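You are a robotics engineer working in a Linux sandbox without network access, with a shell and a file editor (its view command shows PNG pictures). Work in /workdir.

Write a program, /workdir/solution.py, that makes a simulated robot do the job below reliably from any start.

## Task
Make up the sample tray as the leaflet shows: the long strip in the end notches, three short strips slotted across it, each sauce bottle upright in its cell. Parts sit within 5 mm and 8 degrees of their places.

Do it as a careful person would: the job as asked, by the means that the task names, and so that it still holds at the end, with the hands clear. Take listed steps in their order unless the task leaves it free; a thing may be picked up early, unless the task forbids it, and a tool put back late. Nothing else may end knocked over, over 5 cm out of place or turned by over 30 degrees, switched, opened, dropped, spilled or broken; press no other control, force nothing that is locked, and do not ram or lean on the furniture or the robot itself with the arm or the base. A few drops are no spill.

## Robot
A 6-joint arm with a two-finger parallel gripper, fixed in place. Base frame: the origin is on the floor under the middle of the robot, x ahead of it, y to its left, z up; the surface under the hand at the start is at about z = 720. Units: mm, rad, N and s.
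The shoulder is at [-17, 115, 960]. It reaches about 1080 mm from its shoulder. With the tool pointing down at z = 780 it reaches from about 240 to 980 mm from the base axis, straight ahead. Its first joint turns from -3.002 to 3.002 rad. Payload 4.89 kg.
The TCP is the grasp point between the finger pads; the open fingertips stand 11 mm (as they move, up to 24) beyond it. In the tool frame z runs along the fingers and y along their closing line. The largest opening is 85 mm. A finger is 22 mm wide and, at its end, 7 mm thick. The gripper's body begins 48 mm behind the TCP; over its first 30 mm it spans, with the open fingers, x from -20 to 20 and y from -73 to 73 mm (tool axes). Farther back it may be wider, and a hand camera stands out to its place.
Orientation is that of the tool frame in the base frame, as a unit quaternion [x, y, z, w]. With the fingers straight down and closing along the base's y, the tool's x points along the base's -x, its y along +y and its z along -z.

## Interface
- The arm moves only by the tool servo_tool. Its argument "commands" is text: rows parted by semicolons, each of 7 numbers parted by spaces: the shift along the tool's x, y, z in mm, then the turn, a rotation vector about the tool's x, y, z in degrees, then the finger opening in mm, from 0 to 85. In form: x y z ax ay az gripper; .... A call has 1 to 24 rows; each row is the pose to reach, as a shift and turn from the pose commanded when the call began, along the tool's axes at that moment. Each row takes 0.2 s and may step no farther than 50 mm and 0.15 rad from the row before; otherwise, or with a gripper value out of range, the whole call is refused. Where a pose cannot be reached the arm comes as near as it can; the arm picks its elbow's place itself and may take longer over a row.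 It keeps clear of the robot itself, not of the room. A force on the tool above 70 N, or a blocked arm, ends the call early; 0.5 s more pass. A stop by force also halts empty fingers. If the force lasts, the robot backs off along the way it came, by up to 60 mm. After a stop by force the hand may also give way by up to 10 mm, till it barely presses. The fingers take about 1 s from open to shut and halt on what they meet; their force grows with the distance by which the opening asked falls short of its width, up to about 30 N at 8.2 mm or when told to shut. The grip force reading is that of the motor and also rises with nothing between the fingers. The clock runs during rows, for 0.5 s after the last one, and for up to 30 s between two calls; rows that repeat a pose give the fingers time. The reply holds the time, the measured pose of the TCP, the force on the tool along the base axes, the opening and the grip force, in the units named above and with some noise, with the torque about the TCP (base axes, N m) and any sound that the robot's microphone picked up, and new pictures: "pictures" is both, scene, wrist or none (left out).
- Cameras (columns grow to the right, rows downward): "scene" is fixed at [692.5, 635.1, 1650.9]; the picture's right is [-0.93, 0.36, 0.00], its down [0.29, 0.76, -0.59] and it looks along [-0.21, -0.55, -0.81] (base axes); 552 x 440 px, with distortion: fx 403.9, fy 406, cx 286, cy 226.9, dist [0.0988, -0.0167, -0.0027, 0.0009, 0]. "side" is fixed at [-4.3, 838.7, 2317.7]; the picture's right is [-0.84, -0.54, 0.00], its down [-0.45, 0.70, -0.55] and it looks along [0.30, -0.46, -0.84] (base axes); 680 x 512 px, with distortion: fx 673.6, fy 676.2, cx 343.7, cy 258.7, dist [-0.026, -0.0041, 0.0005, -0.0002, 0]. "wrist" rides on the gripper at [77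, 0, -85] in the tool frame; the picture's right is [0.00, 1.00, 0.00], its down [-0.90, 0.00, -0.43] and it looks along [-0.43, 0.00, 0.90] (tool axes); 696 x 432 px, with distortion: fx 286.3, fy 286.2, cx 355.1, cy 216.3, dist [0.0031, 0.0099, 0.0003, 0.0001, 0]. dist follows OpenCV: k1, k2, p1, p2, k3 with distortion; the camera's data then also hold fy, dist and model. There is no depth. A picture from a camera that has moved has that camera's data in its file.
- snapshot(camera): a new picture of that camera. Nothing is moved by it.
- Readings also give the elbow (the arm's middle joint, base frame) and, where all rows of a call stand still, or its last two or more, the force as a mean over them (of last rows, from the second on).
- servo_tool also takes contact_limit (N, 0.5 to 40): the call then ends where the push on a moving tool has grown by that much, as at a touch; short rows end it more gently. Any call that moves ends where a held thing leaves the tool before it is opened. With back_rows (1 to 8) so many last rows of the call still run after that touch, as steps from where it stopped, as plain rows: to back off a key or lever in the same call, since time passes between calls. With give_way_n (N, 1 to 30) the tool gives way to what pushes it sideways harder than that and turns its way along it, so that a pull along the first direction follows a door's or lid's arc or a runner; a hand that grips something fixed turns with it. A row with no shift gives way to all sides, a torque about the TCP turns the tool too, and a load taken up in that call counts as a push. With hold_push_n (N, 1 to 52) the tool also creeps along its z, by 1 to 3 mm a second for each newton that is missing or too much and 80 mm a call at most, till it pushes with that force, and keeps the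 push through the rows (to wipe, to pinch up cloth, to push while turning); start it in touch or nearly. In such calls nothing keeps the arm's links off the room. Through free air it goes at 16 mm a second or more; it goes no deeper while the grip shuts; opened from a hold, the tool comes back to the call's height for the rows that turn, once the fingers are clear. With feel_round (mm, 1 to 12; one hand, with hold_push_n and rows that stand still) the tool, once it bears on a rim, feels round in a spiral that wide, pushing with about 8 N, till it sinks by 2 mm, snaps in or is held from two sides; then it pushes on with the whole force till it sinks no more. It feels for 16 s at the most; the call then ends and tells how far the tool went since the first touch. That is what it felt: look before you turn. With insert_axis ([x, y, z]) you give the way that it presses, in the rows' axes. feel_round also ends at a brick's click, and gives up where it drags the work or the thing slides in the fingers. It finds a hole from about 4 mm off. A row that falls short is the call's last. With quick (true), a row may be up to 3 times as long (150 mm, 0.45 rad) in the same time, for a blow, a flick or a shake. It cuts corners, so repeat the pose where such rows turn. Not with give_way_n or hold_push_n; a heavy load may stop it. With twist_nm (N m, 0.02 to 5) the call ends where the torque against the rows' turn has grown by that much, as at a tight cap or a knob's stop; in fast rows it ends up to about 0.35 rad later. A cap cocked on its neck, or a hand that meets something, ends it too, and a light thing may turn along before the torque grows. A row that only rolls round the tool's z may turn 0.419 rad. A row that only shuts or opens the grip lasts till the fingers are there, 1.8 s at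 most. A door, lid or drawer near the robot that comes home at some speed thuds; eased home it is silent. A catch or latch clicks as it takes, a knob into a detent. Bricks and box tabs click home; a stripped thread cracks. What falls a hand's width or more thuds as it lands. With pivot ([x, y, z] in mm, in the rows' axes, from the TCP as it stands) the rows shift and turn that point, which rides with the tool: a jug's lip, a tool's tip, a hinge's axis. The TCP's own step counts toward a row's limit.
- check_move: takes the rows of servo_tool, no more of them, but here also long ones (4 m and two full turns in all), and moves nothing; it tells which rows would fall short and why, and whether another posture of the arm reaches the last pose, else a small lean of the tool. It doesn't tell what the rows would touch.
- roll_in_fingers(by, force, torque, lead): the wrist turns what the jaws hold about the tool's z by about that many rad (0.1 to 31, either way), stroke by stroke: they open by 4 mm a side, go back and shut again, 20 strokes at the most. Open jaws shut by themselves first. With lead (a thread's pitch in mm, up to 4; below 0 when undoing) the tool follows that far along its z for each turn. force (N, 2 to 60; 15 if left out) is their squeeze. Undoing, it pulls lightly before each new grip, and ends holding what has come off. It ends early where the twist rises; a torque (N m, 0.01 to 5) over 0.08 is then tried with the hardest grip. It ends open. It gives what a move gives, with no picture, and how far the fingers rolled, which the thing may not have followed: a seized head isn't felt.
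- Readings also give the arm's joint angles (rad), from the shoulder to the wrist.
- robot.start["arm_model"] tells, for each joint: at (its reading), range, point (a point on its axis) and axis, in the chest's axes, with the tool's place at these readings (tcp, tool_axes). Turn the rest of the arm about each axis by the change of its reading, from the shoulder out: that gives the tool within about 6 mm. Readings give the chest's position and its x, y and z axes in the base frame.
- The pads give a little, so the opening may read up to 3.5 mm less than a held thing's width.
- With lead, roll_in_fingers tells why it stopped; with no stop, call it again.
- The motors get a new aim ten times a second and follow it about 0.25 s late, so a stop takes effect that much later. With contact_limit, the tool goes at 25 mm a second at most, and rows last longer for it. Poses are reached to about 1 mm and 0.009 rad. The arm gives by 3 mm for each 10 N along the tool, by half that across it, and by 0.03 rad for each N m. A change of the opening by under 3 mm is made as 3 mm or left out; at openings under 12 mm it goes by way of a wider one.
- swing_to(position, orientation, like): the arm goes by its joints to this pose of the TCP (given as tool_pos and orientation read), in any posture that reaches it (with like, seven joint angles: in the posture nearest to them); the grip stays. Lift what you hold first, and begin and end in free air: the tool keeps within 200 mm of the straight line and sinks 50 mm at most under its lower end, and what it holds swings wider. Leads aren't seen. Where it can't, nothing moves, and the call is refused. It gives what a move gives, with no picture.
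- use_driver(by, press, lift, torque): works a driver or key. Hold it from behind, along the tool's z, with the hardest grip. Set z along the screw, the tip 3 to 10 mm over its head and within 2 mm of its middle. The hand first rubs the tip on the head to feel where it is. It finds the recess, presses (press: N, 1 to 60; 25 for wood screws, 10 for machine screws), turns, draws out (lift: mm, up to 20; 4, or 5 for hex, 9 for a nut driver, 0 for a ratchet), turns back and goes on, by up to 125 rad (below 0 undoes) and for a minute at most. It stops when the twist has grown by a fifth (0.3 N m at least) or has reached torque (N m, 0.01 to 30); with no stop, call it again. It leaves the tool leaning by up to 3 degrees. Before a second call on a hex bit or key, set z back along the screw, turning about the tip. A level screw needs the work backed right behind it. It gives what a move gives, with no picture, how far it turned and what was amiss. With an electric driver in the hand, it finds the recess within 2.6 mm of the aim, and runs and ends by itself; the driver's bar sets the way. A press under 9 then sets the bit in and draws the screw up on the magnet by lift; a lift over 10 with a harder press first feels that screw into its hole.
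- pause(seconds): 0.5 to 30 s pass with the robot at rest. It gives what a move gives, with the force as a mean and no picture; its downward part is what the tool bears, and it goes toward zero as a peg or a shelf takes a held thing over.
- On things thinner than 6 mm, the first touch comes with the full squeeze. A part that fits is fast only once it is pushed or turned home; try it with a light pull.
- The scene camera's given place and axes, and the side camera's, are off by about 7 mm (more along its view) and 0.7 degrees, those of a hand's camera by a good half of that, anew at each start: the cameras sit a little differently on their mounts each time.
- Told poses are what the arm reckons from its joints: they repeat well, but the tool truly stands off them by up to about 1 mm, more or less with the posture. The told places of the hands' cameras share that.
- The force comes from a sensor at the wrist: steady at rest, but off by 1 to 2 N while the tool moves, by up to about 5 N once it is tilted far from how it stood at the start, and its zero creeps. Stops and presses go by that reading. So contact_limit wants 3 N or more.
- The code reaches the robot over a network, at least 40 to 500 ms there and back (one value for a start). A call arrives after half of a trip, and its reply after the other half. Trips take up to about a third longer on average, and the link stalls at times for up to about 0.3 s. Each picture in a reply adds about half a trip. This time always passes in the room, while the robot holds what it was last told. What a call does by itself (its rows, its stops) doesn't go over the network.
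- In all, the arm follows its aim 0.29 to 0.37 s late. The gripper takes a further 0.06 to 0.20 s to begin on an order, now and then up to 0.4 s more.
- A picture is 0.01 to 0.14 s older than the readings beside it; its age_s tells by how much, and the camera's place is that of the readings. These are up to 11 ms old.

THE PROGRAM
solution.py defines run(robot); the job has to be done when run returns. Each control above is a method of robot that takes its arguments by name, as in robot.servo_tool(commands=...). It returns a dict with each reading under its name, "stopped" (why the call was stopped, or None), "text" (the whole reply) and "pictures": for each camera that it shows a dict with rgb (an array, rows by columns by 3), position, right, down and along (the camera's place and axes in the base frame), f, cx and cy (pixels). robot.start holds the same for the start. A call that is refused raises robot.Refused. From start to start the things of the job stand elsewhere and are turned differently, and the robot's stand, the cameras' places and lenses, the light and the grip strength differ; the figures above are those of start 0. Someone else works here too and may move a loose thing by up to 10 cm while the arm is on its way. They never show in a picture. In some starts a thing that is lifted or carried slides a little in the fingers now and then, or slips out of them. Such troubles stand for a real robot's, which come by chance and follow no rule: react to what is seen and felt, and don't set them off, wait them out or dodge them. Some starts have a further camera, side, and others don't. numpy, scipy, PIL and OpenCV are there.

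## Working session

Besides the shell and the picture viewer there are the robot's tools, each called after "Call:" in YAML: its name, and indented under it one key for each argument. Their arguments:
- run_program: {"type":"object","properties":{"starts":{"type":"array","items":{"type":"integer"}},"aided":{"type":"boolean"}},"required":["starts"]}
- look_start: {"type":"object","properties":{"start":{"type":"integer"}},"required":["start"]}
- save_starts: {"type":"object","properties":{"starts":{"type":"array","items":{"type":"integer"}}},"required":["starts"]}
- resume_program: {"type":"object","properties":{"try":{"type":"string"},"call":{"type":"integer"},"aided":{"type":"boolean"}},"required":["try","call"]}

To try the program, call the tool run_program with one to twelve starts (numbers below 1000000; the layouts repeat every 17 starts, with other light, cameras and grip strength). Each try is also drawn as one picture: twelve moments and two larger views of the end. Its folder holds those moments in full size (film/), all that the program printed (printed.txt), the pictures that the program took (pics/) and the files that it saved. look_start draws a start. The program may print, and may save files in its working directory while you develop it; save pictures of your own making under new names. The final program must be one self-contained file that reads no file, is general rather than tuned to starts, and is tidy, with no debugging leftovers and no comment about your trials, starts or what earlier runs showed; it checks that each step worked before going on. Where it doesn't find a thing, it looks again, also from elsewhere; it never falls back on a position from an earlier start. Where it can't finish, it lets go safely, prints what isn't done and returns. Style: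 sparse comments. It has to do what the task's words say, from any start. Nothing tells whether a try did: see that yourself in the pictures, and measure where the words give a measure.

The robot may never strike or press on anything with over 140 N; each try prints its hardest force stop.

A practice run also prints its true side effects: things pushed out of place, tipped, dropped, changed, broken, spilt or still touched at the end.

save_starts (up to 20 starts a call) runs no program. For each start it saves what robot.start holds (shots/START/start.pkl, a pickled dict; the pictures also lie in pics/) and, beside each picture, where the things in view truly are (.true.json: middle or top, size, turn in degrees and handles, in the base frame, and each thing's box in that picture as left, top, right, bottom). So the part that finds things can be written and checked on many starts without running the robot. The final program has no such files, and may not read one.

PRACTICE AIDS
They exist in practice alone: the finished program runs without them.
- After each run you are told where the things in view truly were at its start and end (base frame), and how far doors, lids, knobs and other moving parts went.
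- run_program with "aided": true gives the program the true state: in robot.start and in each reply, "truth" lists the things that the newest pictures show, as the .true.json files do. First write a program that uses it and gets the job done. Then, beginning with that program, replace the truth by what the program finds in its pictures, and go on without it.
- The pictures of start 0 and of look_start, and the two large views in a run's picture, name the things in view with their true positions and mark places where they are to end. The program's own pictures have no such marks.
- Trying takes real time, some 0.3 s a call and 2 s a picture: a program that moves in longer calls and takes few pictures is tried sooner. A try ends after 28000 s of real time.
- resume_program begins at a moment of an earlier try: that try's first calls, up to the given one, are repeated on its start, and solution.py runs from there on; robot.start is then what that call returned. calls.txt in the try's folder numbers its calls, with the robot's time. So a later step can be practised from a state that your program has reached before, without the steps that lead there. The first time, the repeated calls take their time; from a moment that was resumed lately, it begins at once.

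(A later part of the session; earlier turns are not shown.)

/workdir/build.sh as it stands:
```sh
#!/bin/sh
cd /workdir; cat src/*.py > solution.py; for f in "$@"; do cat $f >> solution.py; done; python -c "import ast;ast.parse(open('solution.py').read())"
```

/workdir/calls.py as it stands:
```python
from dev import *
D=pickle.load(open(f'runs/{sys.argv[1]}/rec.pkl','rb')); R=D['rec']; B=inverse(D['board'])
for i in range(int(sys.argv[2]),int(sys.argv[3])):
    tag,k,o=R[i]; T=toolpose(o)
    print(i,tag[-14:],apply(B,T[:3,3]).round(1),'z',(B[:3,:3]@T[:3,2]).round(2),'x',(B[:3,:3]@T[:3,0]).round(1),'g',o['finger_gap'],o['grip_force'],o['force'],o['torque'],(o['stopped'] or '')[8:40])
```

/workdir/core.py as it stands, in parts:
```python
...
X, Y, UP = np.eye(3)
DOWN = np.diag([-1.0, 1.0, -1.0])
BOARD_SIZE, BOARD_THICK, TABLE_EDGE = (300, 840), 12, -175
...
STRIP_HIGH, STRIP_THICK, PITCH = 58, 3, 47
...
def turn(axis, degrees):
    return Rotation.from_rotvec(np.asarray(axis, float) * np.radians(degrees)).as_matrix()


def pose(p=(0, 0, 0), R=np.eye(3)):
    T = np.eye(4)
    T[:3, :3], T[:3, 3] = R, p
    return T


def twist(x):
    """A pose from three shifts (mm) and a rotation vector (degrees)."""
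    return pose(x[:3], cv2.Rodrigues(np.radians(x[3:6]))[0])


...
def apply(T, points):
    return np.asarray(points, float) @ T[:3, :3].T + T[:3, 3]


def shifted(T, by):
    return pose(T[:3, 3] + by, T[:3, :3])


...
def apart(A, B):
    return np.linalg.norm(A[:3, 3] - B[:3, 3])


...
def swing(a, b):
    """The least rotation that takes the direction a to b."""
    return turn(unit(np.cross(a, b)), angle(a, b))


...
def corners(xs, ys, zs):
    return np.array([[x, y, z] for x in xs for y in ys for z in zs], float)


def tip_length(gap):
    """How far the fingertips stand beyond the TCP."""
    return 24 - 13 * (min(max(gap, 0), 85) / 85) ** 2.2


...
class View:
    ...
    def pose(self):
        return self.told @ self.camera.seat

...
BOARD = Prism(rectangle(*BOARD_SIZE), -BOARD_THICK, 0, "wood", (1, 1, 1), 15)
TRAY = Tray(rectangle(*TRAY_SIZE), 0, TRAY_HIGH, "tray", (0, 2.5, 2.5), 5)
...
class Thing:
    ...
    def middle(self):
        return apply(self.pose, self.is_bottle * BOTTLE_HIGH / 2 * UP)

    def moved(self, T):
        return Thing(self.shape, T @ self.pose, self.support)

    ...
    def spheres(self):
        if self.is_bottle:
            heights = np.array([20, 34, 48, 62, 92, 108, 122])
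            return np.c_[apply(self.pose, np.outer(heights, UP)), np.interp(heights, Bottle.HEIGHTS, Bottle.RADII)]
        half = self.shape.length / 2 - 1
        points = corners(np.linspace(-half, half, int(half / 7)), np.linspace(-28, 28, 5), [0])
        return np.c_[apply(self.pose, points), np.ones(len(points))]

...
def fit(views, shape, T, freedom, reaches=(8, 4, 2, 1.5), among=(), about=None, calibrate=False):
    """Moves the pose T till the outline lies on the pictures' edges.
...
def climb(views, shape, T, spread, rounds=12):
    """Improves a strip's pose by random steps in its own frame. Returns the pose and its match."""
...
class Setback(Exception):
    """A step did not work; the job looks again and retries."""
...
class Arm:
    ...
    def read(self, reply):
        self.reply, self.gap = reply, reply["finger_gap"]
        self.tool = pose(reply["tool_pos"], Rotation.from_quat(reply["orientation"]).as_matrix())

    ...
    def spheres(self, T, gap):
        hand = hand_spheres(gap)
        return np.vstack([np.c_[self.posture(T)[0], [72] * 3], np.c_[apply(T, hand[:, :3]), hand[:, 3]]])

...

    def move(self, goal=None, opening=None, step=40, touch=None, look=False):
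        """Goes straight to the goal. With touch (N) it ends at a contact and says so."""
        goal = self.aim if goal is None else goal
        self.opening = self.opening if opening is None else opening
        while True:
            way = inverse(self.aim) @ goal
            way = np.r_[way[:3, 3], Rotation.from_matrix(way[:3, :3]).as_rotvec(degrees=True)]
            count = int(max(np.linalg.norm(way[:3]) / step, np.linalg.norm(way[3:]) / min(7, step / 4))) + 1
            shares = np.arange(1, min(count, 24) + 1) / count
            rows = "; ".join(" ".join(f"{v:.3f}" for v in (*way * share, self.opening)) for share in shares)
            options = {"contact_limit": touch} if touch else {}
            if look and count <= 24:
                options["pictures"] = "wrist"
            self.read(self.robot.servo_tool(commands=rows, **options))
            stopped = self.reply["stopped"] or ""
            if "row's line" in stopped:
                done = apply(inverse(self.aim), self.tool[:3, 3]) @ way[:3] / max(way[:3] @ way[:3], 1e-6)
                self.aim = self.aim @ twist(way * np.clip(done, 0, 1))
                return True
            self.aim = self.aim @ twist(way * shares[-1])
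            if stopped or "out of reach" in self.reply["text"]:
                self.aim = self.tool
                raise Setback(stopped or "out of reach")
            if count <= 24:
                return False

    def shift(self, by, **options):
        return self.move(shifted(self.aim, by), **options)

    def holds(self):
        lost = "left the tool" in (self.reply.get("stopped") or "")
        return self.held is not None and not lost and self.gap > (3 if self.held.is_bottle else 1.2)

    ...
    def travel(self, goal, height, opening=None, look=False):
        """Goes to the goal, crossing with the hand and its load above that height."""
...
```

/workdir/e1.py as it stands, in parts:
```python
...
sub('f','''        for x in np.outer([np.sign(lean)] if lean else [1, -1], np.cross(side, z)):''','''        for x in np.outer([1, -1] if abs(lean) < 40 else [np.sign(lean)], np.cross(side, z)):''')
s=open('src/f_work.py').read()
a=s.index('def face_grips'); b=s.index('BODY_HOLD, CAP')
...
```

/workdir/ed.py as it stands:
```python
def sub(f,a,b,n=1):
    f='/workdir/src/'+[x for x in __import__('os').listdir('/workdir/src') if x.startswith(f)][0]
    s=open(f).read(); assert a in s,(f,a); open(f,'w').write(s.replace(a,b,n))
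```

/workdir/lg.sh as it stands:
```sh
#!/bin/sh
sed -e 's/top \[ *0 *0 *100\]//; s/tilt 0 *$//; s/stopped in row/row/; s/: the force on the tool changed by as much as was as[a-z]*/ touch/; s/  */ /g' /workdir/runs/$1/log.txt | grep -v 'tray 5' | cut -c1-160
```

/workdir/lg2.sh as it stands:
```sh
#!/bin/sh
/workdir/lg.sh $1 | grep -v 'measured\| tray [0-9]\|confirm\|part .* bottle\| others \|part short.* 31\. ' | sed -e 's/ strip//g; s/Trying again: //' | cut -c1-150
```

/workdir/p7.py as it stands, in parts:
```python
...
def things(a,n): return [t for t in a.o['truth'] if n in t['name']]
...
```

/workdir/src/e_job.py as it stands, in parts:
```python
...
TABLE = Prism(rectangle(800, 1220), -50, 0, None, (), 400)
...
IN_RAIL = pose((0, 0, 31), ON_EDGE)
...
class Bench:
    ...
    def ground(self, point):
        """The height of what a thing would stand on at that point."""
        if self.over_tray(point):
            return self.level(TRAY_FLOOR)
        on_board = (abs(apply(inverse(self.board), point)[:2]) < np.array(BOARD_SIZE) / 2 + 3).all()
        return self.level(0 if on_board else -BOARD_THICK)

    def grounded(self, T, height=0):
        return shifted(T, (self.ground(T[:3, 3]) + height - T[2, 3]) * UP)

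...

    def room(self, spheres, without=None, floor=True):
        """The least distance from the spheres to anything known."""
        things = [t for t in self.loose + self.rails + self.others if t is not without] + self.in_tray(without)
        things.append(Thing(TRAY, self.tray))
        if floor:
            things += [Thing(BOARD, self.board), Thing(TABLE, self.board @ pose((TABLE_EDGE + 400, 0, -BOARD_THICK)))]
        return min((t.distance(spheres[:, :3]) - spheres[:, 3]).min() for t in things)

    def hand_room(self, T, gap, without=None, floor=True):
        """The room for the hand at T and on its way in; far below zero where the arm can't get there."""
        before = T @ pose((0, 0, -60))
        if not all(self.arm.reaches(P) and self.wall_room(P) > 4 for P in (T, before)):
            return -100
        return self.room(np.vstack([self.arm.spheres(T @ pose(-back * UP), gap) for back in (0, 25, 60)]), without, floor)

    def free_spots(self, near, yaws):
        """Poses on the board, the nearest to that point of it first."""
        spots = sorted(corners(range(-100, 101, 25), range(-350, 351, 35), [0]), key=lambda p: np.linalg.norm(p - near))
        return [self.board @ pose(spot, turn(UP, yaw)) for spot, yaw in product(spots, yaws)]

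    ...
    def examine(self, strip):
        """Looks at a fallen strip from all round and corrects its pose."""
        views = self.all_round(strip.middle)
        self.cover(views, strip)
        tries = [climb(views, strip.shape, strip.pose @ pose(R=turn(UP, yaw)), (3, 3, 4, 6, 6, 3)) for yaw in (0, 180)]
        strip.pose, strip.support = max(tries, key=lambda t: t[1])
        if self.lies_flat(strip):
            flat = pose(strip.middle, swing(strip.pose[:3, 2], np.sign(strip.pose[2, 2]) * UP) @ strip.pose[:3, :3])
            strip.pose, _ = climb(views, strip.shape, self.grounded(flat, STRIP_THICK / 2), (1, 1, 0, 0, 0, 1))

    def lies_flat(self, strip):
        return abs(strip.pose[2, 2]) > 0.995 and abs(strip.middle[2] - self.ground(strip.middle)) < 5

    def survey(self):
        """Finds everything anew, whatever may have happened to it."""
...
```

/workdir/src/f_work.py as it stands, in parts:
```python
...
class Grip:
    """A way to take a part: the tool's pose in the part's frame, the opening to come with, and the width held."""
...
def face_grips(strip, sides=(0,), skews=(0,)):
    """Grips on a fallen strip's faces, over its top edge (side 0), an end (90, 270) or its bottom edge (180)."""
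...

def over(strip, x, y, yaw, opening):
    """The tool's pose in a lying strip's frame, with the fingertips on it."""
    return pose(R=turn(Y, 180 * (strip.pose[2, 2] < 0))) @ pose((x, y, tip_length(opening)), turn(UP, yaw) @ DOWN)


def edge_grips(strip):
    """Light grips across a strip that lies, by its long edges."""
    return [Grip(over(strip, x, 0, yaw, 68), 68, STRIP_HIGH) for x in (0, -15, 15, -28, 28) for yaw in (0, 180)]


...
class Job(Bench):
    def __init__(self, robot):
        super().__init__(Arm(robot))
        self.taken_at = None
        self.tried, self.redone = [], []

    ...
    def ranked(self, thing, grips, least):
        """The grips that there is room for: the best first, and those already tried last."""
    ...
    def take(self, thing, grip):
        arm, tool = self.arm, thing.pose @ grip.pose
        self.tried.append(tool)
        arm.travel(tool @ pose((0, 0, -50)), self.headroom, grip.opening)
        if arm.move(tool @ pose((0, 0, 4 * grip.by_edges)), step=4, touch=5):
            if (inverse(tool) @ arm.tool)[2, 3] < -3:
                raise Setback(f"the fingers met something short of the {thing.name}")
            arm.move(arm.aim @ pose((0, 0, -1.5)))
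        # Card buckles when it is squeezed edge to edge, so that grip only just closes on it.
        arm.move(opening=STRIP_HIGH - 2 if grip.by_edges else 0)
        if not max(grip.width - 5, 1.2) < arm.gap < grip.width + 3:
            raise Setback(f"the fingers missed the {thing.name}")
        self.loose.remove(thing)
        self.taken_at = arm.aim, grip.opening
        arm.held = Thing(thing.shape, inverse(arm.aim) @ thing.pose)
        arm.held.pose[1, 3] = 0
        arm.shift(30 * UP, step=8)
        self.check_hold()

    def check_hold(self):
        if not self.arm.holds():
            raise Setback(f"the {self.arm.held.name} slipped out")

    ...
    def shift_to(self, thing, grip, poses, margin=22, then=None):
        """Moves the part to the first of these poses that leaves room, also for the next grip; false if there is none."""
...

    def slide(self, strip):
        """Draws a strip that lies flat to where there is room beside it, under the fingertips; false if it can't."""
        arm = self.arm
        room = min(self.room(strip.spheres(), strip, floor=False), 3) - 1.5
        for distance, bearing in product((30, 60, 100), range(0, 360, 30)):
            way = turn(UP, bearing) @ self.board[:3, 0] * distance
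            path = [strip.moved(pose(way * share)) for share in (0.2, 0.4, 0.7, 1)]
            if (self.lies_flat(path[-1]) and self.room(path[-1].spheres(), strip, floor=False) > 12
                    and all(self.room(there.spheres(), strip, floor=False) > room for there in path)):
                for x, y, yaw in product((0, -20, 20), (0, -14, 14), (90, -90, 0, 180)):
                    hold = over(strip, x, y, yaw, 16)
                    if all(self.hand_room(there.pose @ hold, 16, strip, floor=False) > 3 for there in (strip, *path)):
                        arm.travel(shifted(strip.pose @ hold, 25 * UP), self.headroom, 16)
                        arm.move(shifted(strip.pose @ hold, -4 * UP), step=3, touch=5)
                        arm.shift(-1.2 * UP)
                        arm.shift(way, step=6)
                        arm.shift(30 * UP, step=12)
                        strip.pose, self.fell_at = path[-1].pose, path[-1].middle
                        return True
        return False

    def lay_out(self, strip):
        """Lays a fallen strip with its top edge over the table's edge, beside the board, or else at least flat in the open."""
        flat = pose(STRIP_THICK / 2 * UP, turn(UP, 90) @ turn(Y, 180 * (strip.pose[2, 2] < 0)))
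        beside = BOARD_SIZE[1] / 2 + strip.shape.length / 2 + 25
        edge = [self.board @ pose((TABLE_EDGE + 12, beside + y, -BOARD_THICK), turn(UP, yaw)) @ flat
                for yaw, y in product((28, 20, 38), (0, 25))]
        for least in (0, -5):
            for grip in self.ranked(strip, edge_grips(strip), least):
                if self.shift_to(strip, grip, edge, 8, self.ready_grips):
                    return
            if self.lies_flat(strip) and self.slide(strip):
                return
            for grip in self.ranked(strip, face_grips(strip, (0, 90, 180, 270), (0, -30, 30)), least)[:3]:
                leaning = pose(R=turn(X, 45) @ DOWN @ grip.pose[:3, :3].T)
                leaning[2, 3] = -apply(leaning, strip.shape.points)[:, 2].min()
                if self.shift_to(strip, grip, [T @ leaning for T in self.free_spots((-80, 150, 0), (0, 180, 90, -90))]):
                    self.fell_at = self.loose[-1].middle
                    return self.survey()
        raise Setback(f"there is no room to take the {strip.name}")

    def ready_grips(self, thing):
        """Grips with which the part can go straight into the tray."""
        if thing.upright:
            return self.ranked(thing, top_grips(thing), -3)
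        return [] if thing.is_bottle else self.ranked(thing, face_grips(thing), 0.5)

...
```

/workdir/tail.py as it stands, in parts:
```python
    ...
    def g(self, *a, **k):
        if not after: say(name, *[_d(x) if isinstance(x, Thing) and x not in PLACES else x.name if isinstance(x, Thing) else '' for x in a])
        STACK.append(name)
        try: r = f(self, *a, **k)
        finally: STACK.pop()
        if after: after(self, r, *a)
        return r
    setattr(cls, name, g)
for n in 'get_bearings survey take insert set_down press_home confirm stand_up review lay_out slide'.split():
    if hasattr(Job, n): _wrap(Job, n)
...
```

```bash
cd /workdir; cat > lg3.sh <<'E'
#!/bin/sh
/workdir/lg2.sh $1 | grep -v 'inspected\|survey\|get_bear\|part long.* 31\. \|insert ' | sed -e 's/ top \[/ [/g; s/tilt /t/g; s/| .*//; s/; the commanded pose is//' | cut -c1-125
E
chmod +x lg3.sh; ./lg3.sh 017_start8; tail -qn1 runs/017_*/log.txt
```

```text
 14 take long [ -9.3 235.1 31. ] s=0.69 err [-0.2 0.5 0. ] 
 20 FORCED [('long d', [43.0, 31.0, 35.0], 70.0, 78)]
 21 stop forced drop tcp [ 24.3 -0.5 202.5] F [0.1, -0.3, -0.1] gap 0.0
 21 PRINT forced drop
 33s_in 9 78 
 33s_in 9 496 long [42. 32.3 35.2] [ 90 -39 22] s=0.37 err [-0.7 0.8 0.2] t78 
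 37 examined long [42.2 32.2 34.8] [ 89 -39 23] s=0.43 err [-0.5 0.7 -0.2] t78
 41 examined long [41.8 32.3 35.2] [ 89 -39 23] s=0.44 err [-0.9 0.8 0.2] t78
 41 lay_out long [41.8 32.3 35.2] [ 89 -39 23] s=0.44 err [-0.9 0.8 0.2] t78
 41 take long [41.8 32.3 35.2] [ 89 -39 23] s=0.44 err [-0.9 0.8 0.2] t78 
 46 set_down 
 51 stop row 14 touch tcp [-147.8 521.4 7.3] F [0.0, -1.0, 1.5] gap 58.1
 61 examined long [-161.1 547.8 -10.5] [-89 -47 0] s=0.46 err [-0.3 0.1 0.5] t90
 61 take long [-161.1 547.8 -10.5] [-89 -47 0] s=0.46 err [-0.3 0.1 0.5] t90 
 68 FORCED [('long d', [-100.0, 435.0, -3.0], 1.0, 106)]
 69 stop forced drop tcp [-127.9 361.6 213.2] F [-0.9, 0.4, 0.0] gap 0.0
 69 PRINT forced drop
 82s_in 9 78 long [-100.6 435.5 -1.7] [ -1 96 -27] s=0.42 err [-0.7 0.8 1.3] t106 
 88 examined long [-100.5 435. -2.6] [ 0 96 -26] s=0.46 err [-0.6 0.3 0.4] t106
 94 examined long [-100.7 434.9 -2.4] [ 0 96 -26] s=0.46 err [-0.8 0.3 0.6] t106
 94 lay_out long [-100.7 434.9 -2.4] [ 0 96 -26] s=0.46 err [-0.8 0.3 0.6] t106
 94 take long [-100.7 434.9 -2.4] [ 0 96 -26] s=0.46 err [-0.8 0.3 0.6] t106 
 97 stop row 14 touch tcp [-100.6 439.8 14.1] F [0.8, -2.1, 1.6] gap 68.2
100 set_down 
104 stop row 14 touch tcp [-162.4 545.2 7.2] F [-0.5, -1.5, 1.5] gap 56.9
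114 examined long [-168.9 546.5 -21.4] [-86 -48 18] s=-0.47 err [-69.1 113.8 -19.4] t107
114 PRINT the long is not where it was
127s_in 9 78 long [-100.5 433.1 -1.8] [ 0 96 -29] s=0.44 err [-0.6 0.4 0.2] t107 
133 examined long [-100.7 432.4 -2. ] [ 0 96 -28] s=0.46 err [-0.8 -0.3 -0. ] t107
139 examined long [-100.7 432.6 -2.4] [ 0 96 -27] s=0.46 err [-0.8 -0.1 -0.4] t107
139 lay_out long [-100.7 432.6 -2.4] [ 0 96 -27] s=0.46 err [-0.8 -0.1 -0.4] t107
139 take long [-100.7 432.6 -2.4] [ 0 96 -27] s=0.46 err [-0.8 -0.1 -0.4] t107 
142 stop row 14 touch tcp [-115. 438.4 14.3] F [0.3, -2.9, 2.8] gap 68.2
145 stop row 3: the held thing left the tool tcp [-115.3 438.7 32.5] F [0.5, -2.6, -0.4] gap 55.8
161s_in 9 78 long [-100.6 430.9 -1.5] [ 0 96 -30] s=0.45 err [-0.7 0.3 0.5] t107 
167 examined long [-100.8 431. -1.9] [ 0 96 -29] s=0.44 err [-0.9 0.4 0.1] t107
173 examined long [-100.9 431. -1.7] [ 0 96 -30] s=0.45 err [-1. 0.4 0.3] t107
173 lay_out long [-100.9 431. -1.7] [ 0 96 -30] s=0.45 err [-1. 0.4 0.3] t107
173 take long [-100.9 431. -1.7] [ 0 96 -30] s=0.45 err [-1. 0.4 0.3] t107 
177 stop row 14 touch tcp [-128.8 436.6 15.3] F [0.5, -2.9, 2.1] gap 68.2
180 set_down 
184 stop row 14 touch tcp [-149. 520.3 7.5] F [0.2, -1.1, 1.3] gap 56.6
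194 examined long [-169.2 543. -19.7] [-86 -46 20] s=-0.48 err [-69.4 116.2 -18.7] t110
194 PRINT the long is not where it was
207s_in 9 78 long [-100.2 427.2 -0.9] [ 1 94 -34] s=0.42 err [-0.3 0.6 0.1] t110 
213 examined long [-100.2 427.2 -1.1] [ 1 94 -34] s=0.43 err [-0.3 0.6 -0.1] t110
219 examined long [-100.5 427.1 -0.8] [ 1 94 -34] s=0.43 err [-0.6 0.4 0.2] t110
219 lay_out long [-100.5 427.1 -0.8] [ 1 94 -34] s=0.43 err [-0.6 0.4 0.2] t110
219 take long [-100.5 427.1 -0.8] [ 1 94 -34] s=0.43 err [-0.6 0.4 0.2] t110 
224 stop row 14 touch tcp [-99.7 434. 16.6] F [1.3, -2.8, 2.4] gap 68.2
227 set_down 
232 stop row 14 touch tcp [-161.9 544.7 7.5] F [0.3, -0.6, 0.6] gap 56.6
242 examined long [-169.9 544.8 -22.7] [-87 -46 17] s=-0.46 err [-70.2 119. -21.7] t110
242 PRINT the long is not where it was
255s_in 9 78 long [-100.7 426.4 -0.6] [ 1 94 -35] s=0.41 err [-0.8 0.8 0.4] t110 
261 examined long [-100.7 426.4 -0.7] [ 1 94 -34] s=0.44 err [-0.8 0.7 0.3] t110
267 examined long [-100.8 426.1 -0.5] [ 1 94 -34] s=0.44 err [-0.9 0.5 0.5] t110
267 lay_out long [-100.8 426.1 -0.5] [ 1 94 -34] s=0.44 err [-0.9 0.5 0.5] t110
267 take long [-100.8 426.1 -0.5] [ 1 94 -34] s=0.44 err [-0.9 0.5 0.5] t110 
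272 stop row 14 touch tcp [-114.9 433. 17.2] F [1.1, -2.6, 1.1] gap 68.2
272 PRINT the fingers met something short of the long
289s_in 9 78 long [-100.7 426.6 -0.5] [ 1 94 -33] s=0.43 err [-0.8 1. 0.5] t110 
295 examined long [-100.8 426.2 -0.7] [ 1 94 -35] s=0.43 err [-0.9 0.5 0.3] t110
301 examined long [-100.8 426.3 -0.9] [ 1 94 -35] s=0.43 err [-0.9 0.6 0.1] t110
301 lay_out long [-100.8 426.3 -0.9] [ 1 94 -35] s=0.43 err [-0.9 0.6 0.1] t110
301 take long [-100.8 426.3 -0.9] [ 1 94 -35] s=0.43 err [-0.9 0.6 0.1] t110 
306 stop row 14 touch tcp [-128.2 434.6 17.2] F [1.0, -2.1, 1.0] gap 68.2
306 PRINT the fingers met something short of the long
323s_in 9 78 long [-100.5 426.3 -0.3] [ 1 94 -35] s=0.41 err [-0.6 0.6 0.7] t110 
329 examined long [-100.8 426.4 -0.8] [ 1 94 -35] s=0.43 err [-0.9 0.7 0.2] t110
331 Traceback (most recent call last):
 File "solution.py", line 1390, in run
 try: _run(Proxy(robot))
 ~~~~^^^^^^^^^^^^^^
 File "solution.py", line 1434, in _run
 try: _run0(robot)
 ~~~~~^^^^^^^
 File "solution.py", line 1330, in run
 job.work()
 ~~~~~~~~^^
 File "solution.py", line 1314, in work
 self.advance(self.open_places())
 ~~~~~~~~~~~~^^^^^^^^^^^^^^^^^^^^
 File "solution.py", line 1430, in _adv
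 return _advance(self, places)
 File "solution.py", line 1287, in advance
 self.inspect(thing)
 ~~~~~~~~~~~~^^^^^^^
 File "solution.py", line 1360, in g
 try: r = f(self, *a, **k)
 ~^^^^^^^^^^^^^^^
 File "solution.py", line 991, in inspect
 self.examine(thing)
 ~~~~~~~~~~~~^^^^^^^
 File "solution.py", line 1360, in g
 try: r = f(self, *a, **k)
 ~^^^^^^^^^^^^^^^
 File "solution.py", line 948, in examine
 views = self.all_round(strip.middle)
 File "solution.py", line 905, in all_round
 return [self.look(point, 240, 0, tilt, roll) for tilt, roll in ((-22, -30), (-22, 30), (25, 30), (25, -30))]
 ~~~~~~~~~^^^^^^^^^^^^^^^^^^^^^^^^^^^
 File "solution.py", line 787, in look
 return arm.travel(goal, self.headroom, None if arm.held else 85, look=True)
 ~~~~~~~~~~^^^^^^^^^^^^^^^^^^^^^^^^^^^^^^^^^^^^^^^^^^^^^^^^^^^^^^^^^^
 File "solution.py", line 684, in travel
 self.move(goal, opening, step, look=look)
 ~~~~~~~~~^^^^^^^^^^^^^^^^^^^^^^^^^^^^^^^^
 File "solution.py", line 647, in move
 self.read(self.robot.servo_tool(commands=rows, **options))
 ~~~~~~~~~~~~~~~~~~~~~^^^^^^^^^^^^^^^^^^^^^^^^^^
 File "solution.py", line 1424, in _servo
 return self.keep(self.r.servo_tool(**k), k)
 ~~~~~~~~~^^^^^^^^^^^^^^^^^^^^^^^^^^^
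 File "solution.py", line 1401, in _limit
 if len(REC) > MAX_CALLS: raise RuntimeError('too many calls')
 ^^^^^^^^^^^^^^^^^^^^^^^^^^^^^^^^^^^^
RuntimeError: too many calls

331 cpu 169 t 845 mem 493
172 cpu 28 t 471 mem 408
199 cpu 89 t 570 mem 463
266 cpu 56 t 632 mem 433
155 cpu 71 t 410 mem 451
331 cpu 169 t 845 mem 493
```

```bash
cd /workdir; for s in 17 19 29 3; do echo == $s; ./lg3.sh 017_start$s | grep -v ' 31\. \]\|forced drop\|examined.*s=0.[2-9]'; done; python calls.py 017_start8 95 101;python calls.py 017_start8 43 53
```

```text
== 17
 24 stop row 19 touch tcp [25.2 0.4 58.6] F [0.2, 0.1, 1.0] gap 2.9
 37 FORCED [('short ', [-41.0, 285.0, 31.0], 0.0, 0)]
 55 FORCED [('short ', [18.0, -31.0, 61.0], 172.0, 93)]
 66 PRINT the short is not where it was
 78s_in 9 78 short [ 18.4 -30.5 61.6] [-12 -99 -6] s=0.45 err [0.4 0.4 0.6] t93 
 86 lay_out short [ 18.4 -30.4 61.8] [-12 -99 -4] s=0.50 err [0.4 0.5 0.8] t93
 86 take short [ 18.4 -30.4 61.8] [-12 -99 -4] s=0.50 err [0.4 0.5 0.8] t93 
 91 set_down 
 95 stop row 13 touch tcp [-147.5 465.4 7.8] F [-0.2, 0.5, 1.0] gap 58.0
104 lay_out short [-160. 489.9 -10.5] [-88 -47 0] s=0.58 err [ 0.6 -0.3 0.5] t90
104 take short [-160. 489.9 -10.5] [-88 -47 0] s=0.58 err [ 0.6 -0.3 0.5] t90 
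107 stop row 14 touch tcp [-157.2 491.3 4.4] F [-0.5, 0.5, 1.4] gap 68.4
110 set_down 
114 stop row 14 touch tcp [-160.1 490.3 7.4] F [0.1, 0.2, 1.0] gap 58.0
123 take short [-159.9 490.5 -10.5] [-89 -46 0] s=0.58 err [0.7 0.2 0.5] t90 
151 stop row 19 touch tcp [46. -0.2 59.3] F [0.0, 0.7, 1.2] gap 2.9
168 stop row 19 touch tcp [45.8 46.5 58. ] F [-0.3, 0.4, 1.2] gap 2.9
172 PRINT done early
172 cpu 28 t 471 mem 408
== 19
 20 FORCED [('long d', [42.0, 71.0, 63.0], 94.0, 33)]
 33s_in 9 78 
 33s_in 9 496 long [41.1 72.4 63. ] [51 12 85] s=0.31 err [-0.7 1.3 0. ] t33 
 41 take long [41.1 72.1 62.4] [52 13 85] s=0.33 err [-0.7 1. -0.6] t33 
 47 FORCED [('long d', [38.0, 37.0, 43.0], 130.0, 90)]
 60s_in 9 78 long [38.7 37.2 44.2] [-77 -64 2] s=0.28 err [1. 0.1 1.2] t90 
 68 lay_out long [38.6 37.3 44. ] [-77 -64 1] s=0.35 err [0.9 0.2 1. ] t90
 68 take long [38.6 37.3 44. ] [-77 -64 1] s=0.35 err [0.9 0.2 1. ] t90 
 73 set_down 
 77 stop row 14 touch tcp [-169.1 558.7 6.8] F [-0.2, 0.0, 1.3] gap 58.0
 86 take long [-161.5 545.8 -10.5] [-89 -46 0] s=0.46 err [0. 0.4 0.5] t90 
 97 stop row 19 touch tcp [25.6 31.4 68.1] F [0.6, -0.3, 1.8] gap 2.7
114 stop row 19 touch tcp [ 46.3 -45.5 60.6] F [0.1, -0.8, 2.0] gap 2.7
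128 stop row 9: the held thing left the tool tcp [ 23.4 116.2 203.8] F [0.5, 0.1, 0.7] gap 0.0
140s_in 9 78 short [ -8.6 147.1 0.9] [ 0 -100 0] s=0.33 err [ 0.5 0.9 -0.1] t90 
148 lay_out short [ -8.5 146.6 1.5] [ 0 -100 0] s=0.35 err [0.6 0.4 0.5] t90
148 take short [ -8.5 146.6 1.5] [ 0 -100 0] s=0.35 err [0.6 0.4 0.5] t90 
151 stop row 14 touch tcp [-36.3 146.9 16.2] F [0.2, -0.6, 2.1] gap 68.0
154 set_down 
158 stop row 14 touch tcp [-175.5 513.8 6.7] F [0.7, 0.1, 1.2] gap 58.0
167 take short [-162.1 490.2 -10.5] [-88 -47 0] s=0.56 err [ 0.5 -0.3 0.5] t90 
178 stop row 19 touch tcp [-4. 1. 67.3] F [0.1, 0.4, 1.3] gap 2.7
195 stop row 19 touch tcp [45.8 47.8 59.3] F [0.7, -0.2, 0.7] gap 2.7
199 PRINT done early
199 cpu 89 t 570 mem 463
== 29
 24 stop row 19 touch tcp [25.3 0.7 57.9] F [-0.1, -0.4, 0.9] gap 2.7
 37 FORCED [('short ', [10.0, -4.0, 58.0], 9.0, 103)]
 50s_in 9 78 short [10.7 -3.7 58.3] [ 22 -95 -22] s=0.43 err [0.7 0.4 0.3] t103 
 58 lay_out short [10.6 -3.7 58. ] [ 23 -95 -22] s=0.47 err [0.7 0.5 0. ] t103
 58 take short [10.6 -3.7 58. ] [ 23 -95 -22] s=0.47 err [0.7 0.5 0. ] t103 
 63 set_down 
 67 stop row 13 touch tcp [-155.5 475.6 7.6] F [0.0, -0.4, 0.8] gap 58.0
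 77 take short [-161.7 489.2 -10.5] [-30 -95 0] s=0.59 err [1.4 1.3 0.5] t90 
 84 FORCED [('short ', [-113.0, 324.0, 9.0], -25.0, 80)]
 98s_in 9 78 short [-112.1 323.2 8.3] [42 89 17] s=0.34 err [ 0.8 -0.1 -0.7] t80 
110 lay_out short [-111.9 322.9 8.2] [41 89 19] s=0.39 err [ 1.1 -0.2 -0.8] t80
110 take short [-111.9 322.9 8.2] [41 89 19] s=0.39 err [ 1.1 -0.2 -0.8] t80 
113 stop row 14 touch tcp [-122.9 349.1 22.5] F [0.6, 0.1, 1.0] gap 68.5
116 set_down 
121 stop row 14 touch tcp [-149.3 464.3 7.7] F [0.4, -0.6, 0.9] gap 56.5
131 examined short [-160.2 490.4 -27.3] [-28 -95 11] s=-0.60 err [-159.4 -10.8 -58.3] 
131 PRINT the short is not where it was
144s_in 9 78 short [-110. 324.3 9. ] [45 89 0] s=0.32 err [0.5 0.2 0. ] t90 
156 lay_out short [-109.9 323.8 9. ] [45 90 0] s=0.37 err [ 0.9 -0.2 -0. ] t90
156 take short [-109.9 323.8 9. ] [45 90 0] s=0.37 err [ 0.9 -0.2 -0. ] t90 
159 stop row 14 touch tcp [-114.8 341.7 29.2] F [0.8, -0.6, 0.6] gap 68.5
159 PRINT the fingers met something short of the short
175s_in 9 78 short [-110.5 323.7 8.9] [44 90 8] s=0.35 err [ 0.6 -0.6 -0.1] t85 
187 lay_out short [-110.2 323.5 8.4] [43 90 10] s=0.37 err [ 1. -0.5 -0.6] t85
187 take short [-110.2 323.5 8.4] [43 90 10] s=0.37 err [ 1. -0.5 -0.6] t85 
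192 set_down 
197 stop row 13 touch tcp [-174.6 514.3 7.4] F [0.6, -0.2, 0.7] gap 58.0
207 take short [-160.1 488.6 -10.5] [-30 -95 0] s=0.59 err [0.9 1. 0.5] t90 
218 stop row 11 touch tcp [ 58. -46.8 105.2] F [0.7, 0.0, 0.3] gap 2.7
244 stop row 19 touch tcp [51.2 0.1 58.1] F [0.5, -0.4, 0.5] gap 2.7
262 stop row 19 touch tcp [49.9 46.9 58.1] F [0.9, 0.1, 0.5] gap 2.7
266 PRINT done early
266 cpu 56 t 632 mem 433
== 3
 20 FORCED [('long d', [22.0, 10.0, 42.0], 88.0, 6)]
 33s_in 9 78 
 33s_in 9 496 long [22.3 11.4 40.8] [ -3 -11 99] s=0.27 err [ 0.4 1. -1.2] t6
 41 take long [22.6 11.4 40.3] [ -3 -11 99] s=0.27 err [ 0.7 1. -1.7] t6 
 53 stop row 19 touch tcp [26.7 -1.4 57.3] F [0.5, 0.2, 0.1] gap 2.9
 66 FORCED [('short ', [-9.0, 163.0, 1.0], 3.0, 90)]
 79s_in 9 78 short [ -9.1 164.1 1.6] [ 4 -100 1] s=0.30 err [-0.1 0.7 0.6] t90 
 87 lay_out short [ -9.2 163.8 1.5] [ 5 -100 0] s=0.36 err [-0.2 0.4 0.5] t90
 87 take short [ -9.2 163.8 1.5] [ 5 -100 0] s=0.36 err [-0.2 0.4 0.5] t90 
 90 stop row 14 touch tcp [ -8.1 164.1 17.6] F [0.0, -0.1, 1.3] gap 67.9
 93 set_down 
 97 stop row 13 touch tcp [-161.4 489.3 8.4] F [0.3, 0.6, 0.5] gap 58.0
106 take short [-161.6 490.1 -10.5] [-89 -47 0] s=0.54 err [0. 0.5 0.5] t90 
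117 stop row 19 touch tcp [ -2.3 -47.1 68.6] F [0.4, 0.9, 0.8] gap 2.9
134 stop row 19 touch tcp [48.4 -0.5 60.5] F [0.7, 0.2, 0.3] gap 2.9
151 stop row 19 touch tcp [48.5 47.2 58.1] F [0.2, 0.5, 0.4] gap 2.9
155 PRINT done early
155 cpu 71 t 410 mem 451
95 lay_out/take [-100.2  452.9   61.5] z [ 0.01 -0.27 -0.96] x [-1. -0. -0.] g 68.2 0.0 [0.5, -2.5, 0.8] [0.36, 0.05, 0.0] 
96 lay_out/take [-100.6  439.8   14.1] z [ 0.01 -0.26 -0.97] x [-1. -0. -0.] g 68.2 0.0 [0.8, -2.1, 1.6] [0.25, 0.12, -0.03] in row 14: the force on the tool
97 lay_out/take [-100.5  439.9   15.1] z [ 0.01 -0.27 -0.96] x [-1. -0. -0.] g 68.2 0.0 [0.3, -2.1, 0.3] [0.28, 0.01, 0.01] 
98 lay_out/take [-100.6  441.1   17.3] z [ 0.01 -0.26 -0.96] x [-1. -0. -0.] g 54.2 2.7 [-0.1, -0.1, 3.9] [0.24, 0.09, -0.03] 
99 lay_out/take [-100.5  439.9   45.7] z [ 0.01 -0.27 -0.96] x [-1. -0. -0.] g 56.9 0.2 [0.7, -2.0, -0.1] [0.26, 0.07, -0.02] 
100 y_out/set_down [-100.2  440.6  174.3] z [ 0.01 -0.26 -0.96] x [-1. -0. -0.] g 56.9 0.0 [0.4, -1.9, -0.1] [0.23, 0.04, -0.01] 
43 lay_out/take [48.2 56.7 54.5] z [ 0.31  0.16 -0.94] x [-0.3 -0.9 -0.3] g 67.9 0.0 [-1.3, -1.3, 0.9] [0.17, -0.13, 0.03] 
44 lay_out/take [48.1 56.7 54.7] z [ 0.31  0.16 -0.94] x [-0.3 -0.9 -0.3] g 58.1 5.8 [-1.1, -0.8, 1.2] [0.14, -0.09, 0.02] 
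45 lay_out/take [48.3 56.6 84.5] z [ 0.31  0.16 -0.94] x [-0.3 -0.9 -0.3] g 58.1 5.6 [-1.5, -1.3, 0.3] [0.19, -0.17, 0.0] 
46 y_out/set_down [ 48.1  55.7 200.4] z [ 0.31  0.16 -0.94] x [-0.3 -0.9 -0.3] g 58.1 5.1 [-1.2, -0.1, 0.1] [0.03, -0.15, -0.01] 
47 y_out/set_down [-49.3 289.  201.5] z [-0.01  0.   -1.  ] x [-0.8 -0.5  0. ] g 58.1 5.7 [0.1, -0.9, 0.1] [0.14, 0.0, 0.01] 
48 y_out/set_down [-147.1  521.2  203.3] z [ 0.  0. -1.] x [-0.5  0.9  0. ] g 58.1 5.2 [0.2, -1.2, -0.4] [0.18, 0.03, 0.01] 
49 y_out/set_down [-147.4  521.5   43.8] z [ 0.    0.01 -1.  ] x [-0.5  0.9  0. ] g 58.1 6.0 [0.1, -1.3, 0.0] [0.18, 0.01, 0.0] 
50 y_out/set_down [-147.8  521.4    7.3] z [-0.    0.01 -1.  ] x [-0.5  0.9  0. ] g 58.1 6.1 [0.0, -1.0, 1.5] [0.13, 0.03, 0.02] in row 14: the force on the tool
51 y_out/set_down [-147.9  521.4    8.1] z [ 0.    0.01 -1.  ] x [-0.5  0.9  0. ] g 58.1 6.3 [-0.2, -0.6, 0.6] [0.08, -0.03, 0.02] 
52 y_out/set_down [-147.9  521.4    8.1] z [ 0.    0.01 -1.  ] x [-0.5  0.9  0. ] g 68.2 0.1 [0.1, -0.7, 0.4] [0.1, 0.02, 0.02] 
```

```bash
cd /workdir; sed -n '/FORCED.*18.0/,/not where/p' runs/017_start17/log.txt | cut -c1-150 | grep -v bottle; python - <<'E'
from ed import sub
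s=open('src/f_work.py').read()
a=s.index("    def slide("); b=s.index("    def ready_grips(")
s=s[:a]+'''    def slide(self, strip):
        """Draws a strip under the fingertips to where it lies flat with room beside it; false if it can't."""
        arm, end = self.arm, strip.shape.length / 2 - 15
        holds = sorted(apply(strip.pose, corners((0, -end, end), (0, -17, 17), [0])), key=lambda p: round(p[2] - strip.middle[2]))
        room = min(self.room(strip.spheres(), strip), 0) - 1.5
        for distance, bearing in product((30, 60, 100) if abs(strip.pose[2, 2]) > 0.8 else (), range(0, 360, 30)):
            way = turn(UP, bearing) @ self.board[:3, 0] * distance
            flat = Thing(strip.shape, self.flattened(shifted(strip.pose, way)))
            under = np.min([t.distance(flat.spheres()[:, :3]) for t in self.floor()], 0)
            steps = [pose(way * share) for share in (0, 0.2, 0.4, 0.7, 1)]
            if (abs(under - STRIP_THICK / 2).max() > 1 or self.room(flat.spheres(), strip, floor=False) < 12
                    or any(self.room(strip.moved(step).spheres(), strip) < room for step in steps)):
                continue
            for hold, yaw in product(holds[:5], (0, 90, -90)):
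                tool = pose(hold + tip_length(0) * UP, self.board[:3, :3] @ turn(UP, yaw) @ DOWN)
                if all(self.hand_room(step @ tool, 0, strip, floor=False) > 3 for step in steps):
                    arm.travel(shifted(tool, 25 * UP), self.headroom, 0)
                    arm.move(shifted(tool, -4 * UP), step=3, touch=4)
                    arm.shift(way, step=5, push=4)
                    arm.shift(30 * UP, step=12)
                    strip.pose, self.fell_at = flat.pose, flat.middle
                    return True
        return False

    def lay_over_edge(self, strip, least):
        """Takes a strip by its long edges and lays it with its top edge over the table's edge, beside the board."""
        flat = pose(STRIP_THICK / 2 * UP, turn(UP, 90) @ turn(Y, 180 * (strip.pose[2, 2] < 0)))
        beside = BOARD_SIZE[1] / 2 + strip.shape.length / 2 + 25
        poses = [self.board @ pose((TABLE_EDGE + 11, beside + y, -BOARD_THICK), turn(UP, yaw)) @ flat
                 for yaw, y in product((28, 20, 38), (0, 25))]
        grips = [g for g in edge_grips(strip) if self.hand_room(strip.pose @ g.pose, g.opening, strip) > least + 0.3]
        return any(self.shift_to(strip, grip, poses, 8, lambda there: self.ranked(there, face_grips(there), 4))
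                   for grip in self.ranked(strip, grips, least))

    def topple(self, strip, least):
        """Takes a strip by its faces at any edge, and lets it sink flat in the open."""
        for grip in self.ranked(strip, face_grips(strip, (0, 90, 180, 270), (0, -30, 30)), least)[:3]:
            leaning = pose(R=turn(X, 45) @ DOWN @ grip.pose[:3, :3].T)
            leaning[2, 3] = -apply(leaning, strip.shape.points)[:, 2].min()
            if self.shift_to(strip, grip, [T @ leaning for T in self.free_spots((-80, 150, 0), (0, 180, 90, -90))]):
                self.fell_at = self.loose[-1].middle
                self.survey()
                return True
        return False

    def lay_out(self, strip):
        """Brings a fallen strip a step nearer to where its top edge can be taken; after a miss, in another way."""
        ways = [(self.lay_over_edge, 0), (self.topple, 0), (self.slide,), (self.lay_over_edge, -5), (self.topple, -5)]
        first = self.misses % len(ways)
        if not any(way(strip, *least) for way, *least in ways[first:] + ways[:first]):
            raise Setback(f"there is no room to take the {strip.name}")

'''+s[b:]
open('src/f_work.py','w').write(s)
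sub('f','''        self.tried, self.redone = [], []''','''        self.tried, self.redone, self.misses = [], [], 0''')
sub('f','''        self.tried.append(tool)
''','''        self.tried.append(tool)
        self.misses += 1
''')
sub('f','''        arm.shift(30 * UP, step=8)
        self.check_hold()
''','''        arm.shift(30 * UP, step=8)
        self.check_hold()
        self.misses = 0
''')
sub('f','''                    strip.pose, self.fell_at = flat.pose, flat.middle
''','''                    strip.pose, self.fell_at, self.misses = flat.pose, flat.middle, 0
''')
sub('e','''        things.append(Thing(TRAY, self.tray))
        if floor:
            things += [Thing(BOARD, self.board), Thing(TABLE, self.board @ pose((TABLE_EDGE + 400, 0, -BOARD_THICK)))]
''','''        things += [Thing(TRAY, self.tray)] + floor * self.floor()
''')
sub('e','''    def room(self, spheres''','''    def floor(self):
        return [Thing(BOARD, self.board), Thing(TABLE, self.board @ pose((TABLE_EDGE + 400, 0, -BOARD_THICK)))]

    def room(self, spheres''')
sub('e','''        if self.lies_flat(strip):
            flat = pose(strip.middle, swing(strip.pose[:3, 2], np.sign(strip.pose[2, 2]) * UP) @ strip.pose[:3, :3])
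            strip.pose, _ = climb(views, strip.shape, self.grounded(flat, STRIP_THICK / 2), (1, 1, 0, 0, 0, 1))

    def lies_flat(self, strip):
        return abs(strip.pose[2, 2]) > 0.995 and abs(strip.middle[2] - self.ground(strip.middle)) < 5
''','''        flat = self.flattened(strip.pose)
        if abs(strip.pose[2, 2]) > 0.998 and apart(flat, strip.pose) < 3:
            strip.pose, _ = climb(views, strip.shape, flat, (1, 1, 0, 0, 0, 1))

    def flattened(self, T):
        """A strip's pose once it has sunk flat on the ground."""
        return self.grounded(pose(T[:3, 3], swing(T[:3, 2], np.sign(T[2, 2]) * UP) @ T[:3, :3]), STRIP_THICK / 2)
''')
sub('d','''    def move(self, goal=None, opening=None, step=40, touch=None, look=False):
        """Goes straight to the goal. With touch (N) it ends at a contact and says so."""''','''    def move(self, goal=None, opening=None, step=40, touch=None, push=None, look=False):
        """Goes straight to the goal. With touch (N) it ends at a contact and says so; with push (N) it keeps one."""''')
sub('d','''            options = {"contact_limit": touch} if touch else {}
''','''            options = {"contact_limit": touch} if touch else {"hold_push_n": push} if push else {}
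''')
sub('d','''            self.aim = self.aim @ twist(way * shares[-1])
''','''            self.aim = self.tool if push else self.aim @ twist(way * shares[-1])
''')
sub('d','''        lost = "left the tool" in (self.reply.get("stopped") or "")
''','''        lost = "left the tool" in (self.reply.get("stopped") or "") or self.reply["grip_force"] < 1.5
''')
sub('f','''def over(strip, x, y, yaw, opening):
    """The tool's pose in a lying strip's frame, with the fingertips on it."""
    return pose(R=turn(Y, 180 * (strip.pose[2, 2] < 0))) @ pose((x, y, tip_length(opening)), turn(UP, yaw) @ DOWN)


''','')
sub('f','''    return [Grip(over(strip, x, 0, yaw, 68), 68, STRIP_HIGH) for x in (0, -15, 15, -28, 28) for yaw in (0, 180)]''',
'''    face_up = pose(R=turn(Y, 180 * (strip.pose[2, 2] < 0)))
    return [Grip(face_up @ pose((x, 0, tip_length(68)), turn(UP, yaw) @ DOWN), 68, STRIP_HIGH)
            for x in (0, -15, 15, -28, 28) for yaw in (0, 180)]''')
s=open('tail.py').read().replace("lay_out slide'","lay_out slide topple lay_over_edge'"); open('tail.py','w').write(s)
E
grep -n "lies_flat" src/*.py; sed -n 68,76p runs/017_start8/calls.txt
```

```text
 55  FORCED [('short ', [18.0, -31.0, 61.0], 172.0, 93)]
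 56  stop forced drop tcp [ 37.  -21.6 202.5] F [-0.2, 0.5, 0.2] gap 0.0
 56 PRINT Trying again: forced drop
 56 survey
 61  tray 5 [47.5 46.5 -0. ] yaw 89.84 d 3.5 s=0.20 
 61  tray 5 [12.5 46.6 -0. ] yaw 89.83 d 5.9 s=0.20 
 61  tray 5 [51.4 70.6 -0. ] yaw -69.51 d 2.4 s=0.06 
 61  tray 5 [25.5 -0.1 -0. ] yaw -0.06 d 8.4 s=0.85 
 61  tray 5 [25.5 -0.  -0. ] yaw -0.06 d 0.1 s=0.86 
 63  tray 2 [25.4 -0.  -0. ] yaw -0.02 d 0.1 s=0.85 err [ 0.4 -0.1 -0. ] tilt 0
 63  measured short strip [ 25.3 -48.4  32.6] top [  0   2 100] s=0.00 err [  7.2 -17.6 -28.4] tilt 93 off [-0.2 -1.4 -0.4]
 63  measured short strip [25.4 -0.  33. ] top [  0   0 100] s=0.00 err [  7.4  30.9 -28. ] tilt 93 off [0. 0. 0.]
 63  measured short strip [25.5 47.  33. ] top [  0   0 100] s=0.00 err [  7.4  77.9 -28. ] tilt 93 off [0. 0. 0.]
 63  part short strip [-39.6 335.   31. ] top [  0   0 100] s=0.74 err [ 0.1 -0.2 -0. ] tilt 0
 63  part short strip [-39.9 384.2  31. ] top [  0   0 100] s=0.70 err [-0.2 -0.9 -0. ] tilt 0
 63  part short strip [-36.5 233.9  31. ] top [  0   0 100] s=0.45 err [   3.2 -101.3   -0. ] tilt 0
 63  others [[85.0, -352.0, 0.0]]
 66 PRINT Trying again: the short strip is not where it was
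68 195.7 s servo_tool
69 198.8 s servo_tool
70 200.2 s servo_tool
71 202.0 s servo_tool
72 203.6 s servo_tool
73 205.5 s servo_tool
74 207.5 s servo_tool
75 209.2 s servo_tool
76 212.5 s servo_tool
```

```bash
cd /workdir; python - <<'E'
from ed import sub
sub('e','''                found.append(Thing(shape, *fit(views, shape, T @ IN_RAIL, (20, 20, 0, 0, 0, 3))))
''','''                T, support = fit(views, shape, T @ IN_RAIL, (20, 20, 0, 0, 0, 3))
                off_rail = min((apart(rail.pose @ IN_RAIL, T) for rail in self.rails), default=0) > 15
                found.append(Thing(shape, T, support - 0.15 * off_rail))
''')
E
sed -i '2s/.*/P_STRIP, P_BOTTLE, MOST, STOP_AFTER, MAX_CALLS = 0.0, 0.0, 2, 1, 200/' drop2.py; ./build.sh tail.py drop2.py
```

```text
(no output)
```

Call:
resume_program:
  try: "017_start8"
  call: 70
  aided: true

```text
start 8: the program ran to its end; ended at 200 s after 0 calls; force stops 0; side effects: none; picture: runs/018_start8/film.png
truly, at the start (base frame, mm): long divider strip middle [715.0, 367.0, 763.0], turned 0.0 degrees; short divider strip middle [685.0, 417.0, 763.0], turned 0.0 degrees; short divider strip middle [685.0, 467.0, 763.0], turned 0.0 degrees; short divider strip middle [685.0, 517.0, 763.0], turned 0.0 degrees; red sauce bottle middle [705.0, -61.0, 794.0], turned -23.0 degrees; yellow sauce bottle middle [620.0, -138.0, 794.0], turned -90.0 degrees; green sauce bottle middle [646.0, -246.0, 794.0], turned -132.0 degrees; white sauce bottle middle [641.0, 88.0, 794.0], turned 6.0 degrees; red sauce bottle middle [675.0, -317.0, 782.0], turned 122.0 degrees; yellow sauce bottle middle [781.0, -146.0, 794.0], turned 96.0 degrees; green sauce bottle middle [716.0, -188.0, 794.0], turned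 -61.0 degrees; white sauce bottle middle [795.0, -6.0, 794.0], turned -134.0 degrees; white sample tray middle [750.0, 132.0, 753.0], turned -90.0 degrees; bottle work board middle [725.0, 132.0, 733.0], turned -90.0 degrees
truly, at the end (base frame, mm): long divider strip middle [624.0, 567.0, 729.0], turned 1.0 degrees; short divider strip middle [685.0, 417.0, 763.0], turned 0.0 degrees; short divider strip middle [685.0, 467.0, 763.0], turned 0.0 degrees; short divider strip middle [685.0, 515.0, 763.0], turned 0.0 degrees; red sauce bottle middle [705.0, -61.0, 794.0], turned -23.0 degrees; yellow sauce bottle middle [620.0, -138.0, 794.0], turned -90.0 degrees; green sauce bottle middle [646.0, -246.0, 794.0], turned -132.0 degrees; white sauce bottle middle [641.0, 88.0, 794.0], turned 6.0 degrees; red sauce bottle middle [675.0, -317.0, 782.0], turned 122.0 degrees; yellow sauce bottle middle [781.0, -146.0, 794.0], turned 96.0 degrees; green sauce bottle middle [716.0, -188.0, 794.0], turned -62.0 degrees; white sauce bottle middle [795.0, -6.0, 794.0], turned -134.0 degrees; bottle work board middle [725.0, 132.0, 733.0], turned -90.0 degrees; white sample tray middle [750.0, 132.0, 753.0], turned -90.0 degrees
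ard
    views.append(self.arm.view())
                 ~~~~~~~~~~~~~^^
  File "solution.py", line 689, in view
    self.move(look=True)
    ~~~~~~~~~^^^^^^^^^^^
  File "solution.py", line 647, in move
    self.read(self.robot.servo_tool(commands=rows, **options))
              ~~~~~~~~~~~~~~~~~~~~~^^^^^^^^^^^^^^^^^^^^^^^^^^
  File "solution.py", line 1424, in _servo
    rng = st.setdefault('rng', np.random.default_rng(int(np.sum(self.start['pictures']['wrist']['rgb'][::7, ::7]))))
                                                                ~~~~~~~~~~~~~~~~~~~~~~^^^^^^^^^
KeyError: 'wrist'
```

```bash
cd /workdir; ./lg3.sh 018_start8 | head -60
```

```text
 1 Traceback (most recent call last):
 File "solution.py", line 1404, in run
 try: _run(Proxy(robot))
 ~~~~^^^^^^^^^^^^^^
 File "solution.py", line 1448, in _run
 try: _run0(robot)
 ~~~~~^^^^^^^
 File "solution.py", line 1344, in run
 job.work()
 ~~~~~~~~^^
 File "solution.py", line 1325, in work
 next_look()
 ~~~~~~~~~^^
 File "solution.py", line 1374, in g
 try: r = f(self, *a, **k)
 ~^^^^^^^^^^^^^^^
 self.find_board()
 ~~~~~~~~~~~~~~~^^
 File "solution.py", line 806, in find_board
 views.append(self.arm.view())
 ~~~~~~~~~~~~~^^
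 File "solution.py", line 689, in view
 self.move(look=True)
 ~~~~~~~~~^^^^^^^^^^^
 File "solution.py", line 647, in move
 self.read(self.robot.servo_tool(commands=rows, **options))
 ~~~~~~~~~~~~~~~~~~~~~^^^^^^^^^^^^^^^^^^^^^^^^^^
 File "solution.py", line 1424, in _servo
 rng = st.setdefault('rng', np.random.default_rng(int(np.sum(self.start['pictures']['wrist']['rgb'][::7, ::7]))))
 ~~~~~~~~~~~~~~~~~~~~~~^^^^^^^^^
KeyError: 'wrist'

 1 cpu 0 t 200 mem 92
```

```bash
cd /workdir; sed -i "s/self.start\['pictures'\]\['wrist'\]/list(self.start['pictures'].values())[-1]/" drop2.py; ./build.sh tail.py drop2.py; sed -i "s/| cut -c1-125/| grep -v '^ *[~^]\\\\|^ File\\\\|^ [a-z]' | cut -c1-125/" lg3.sh; cat lg3.sh
```

```text
#!/bin/sh
/workdir/lg2.sh $1 | grep -v 'inspected\|survey\|get_bear\|part long.* 31\. \|insert ' | sed -e 's/ top \[/ [/g; s/tilt /t/g; s/| .*//; s/; the commanded pose is//' | grep -v '^ *[~^]\|^ File\|^ [a-z]' | cut -c1-125
```

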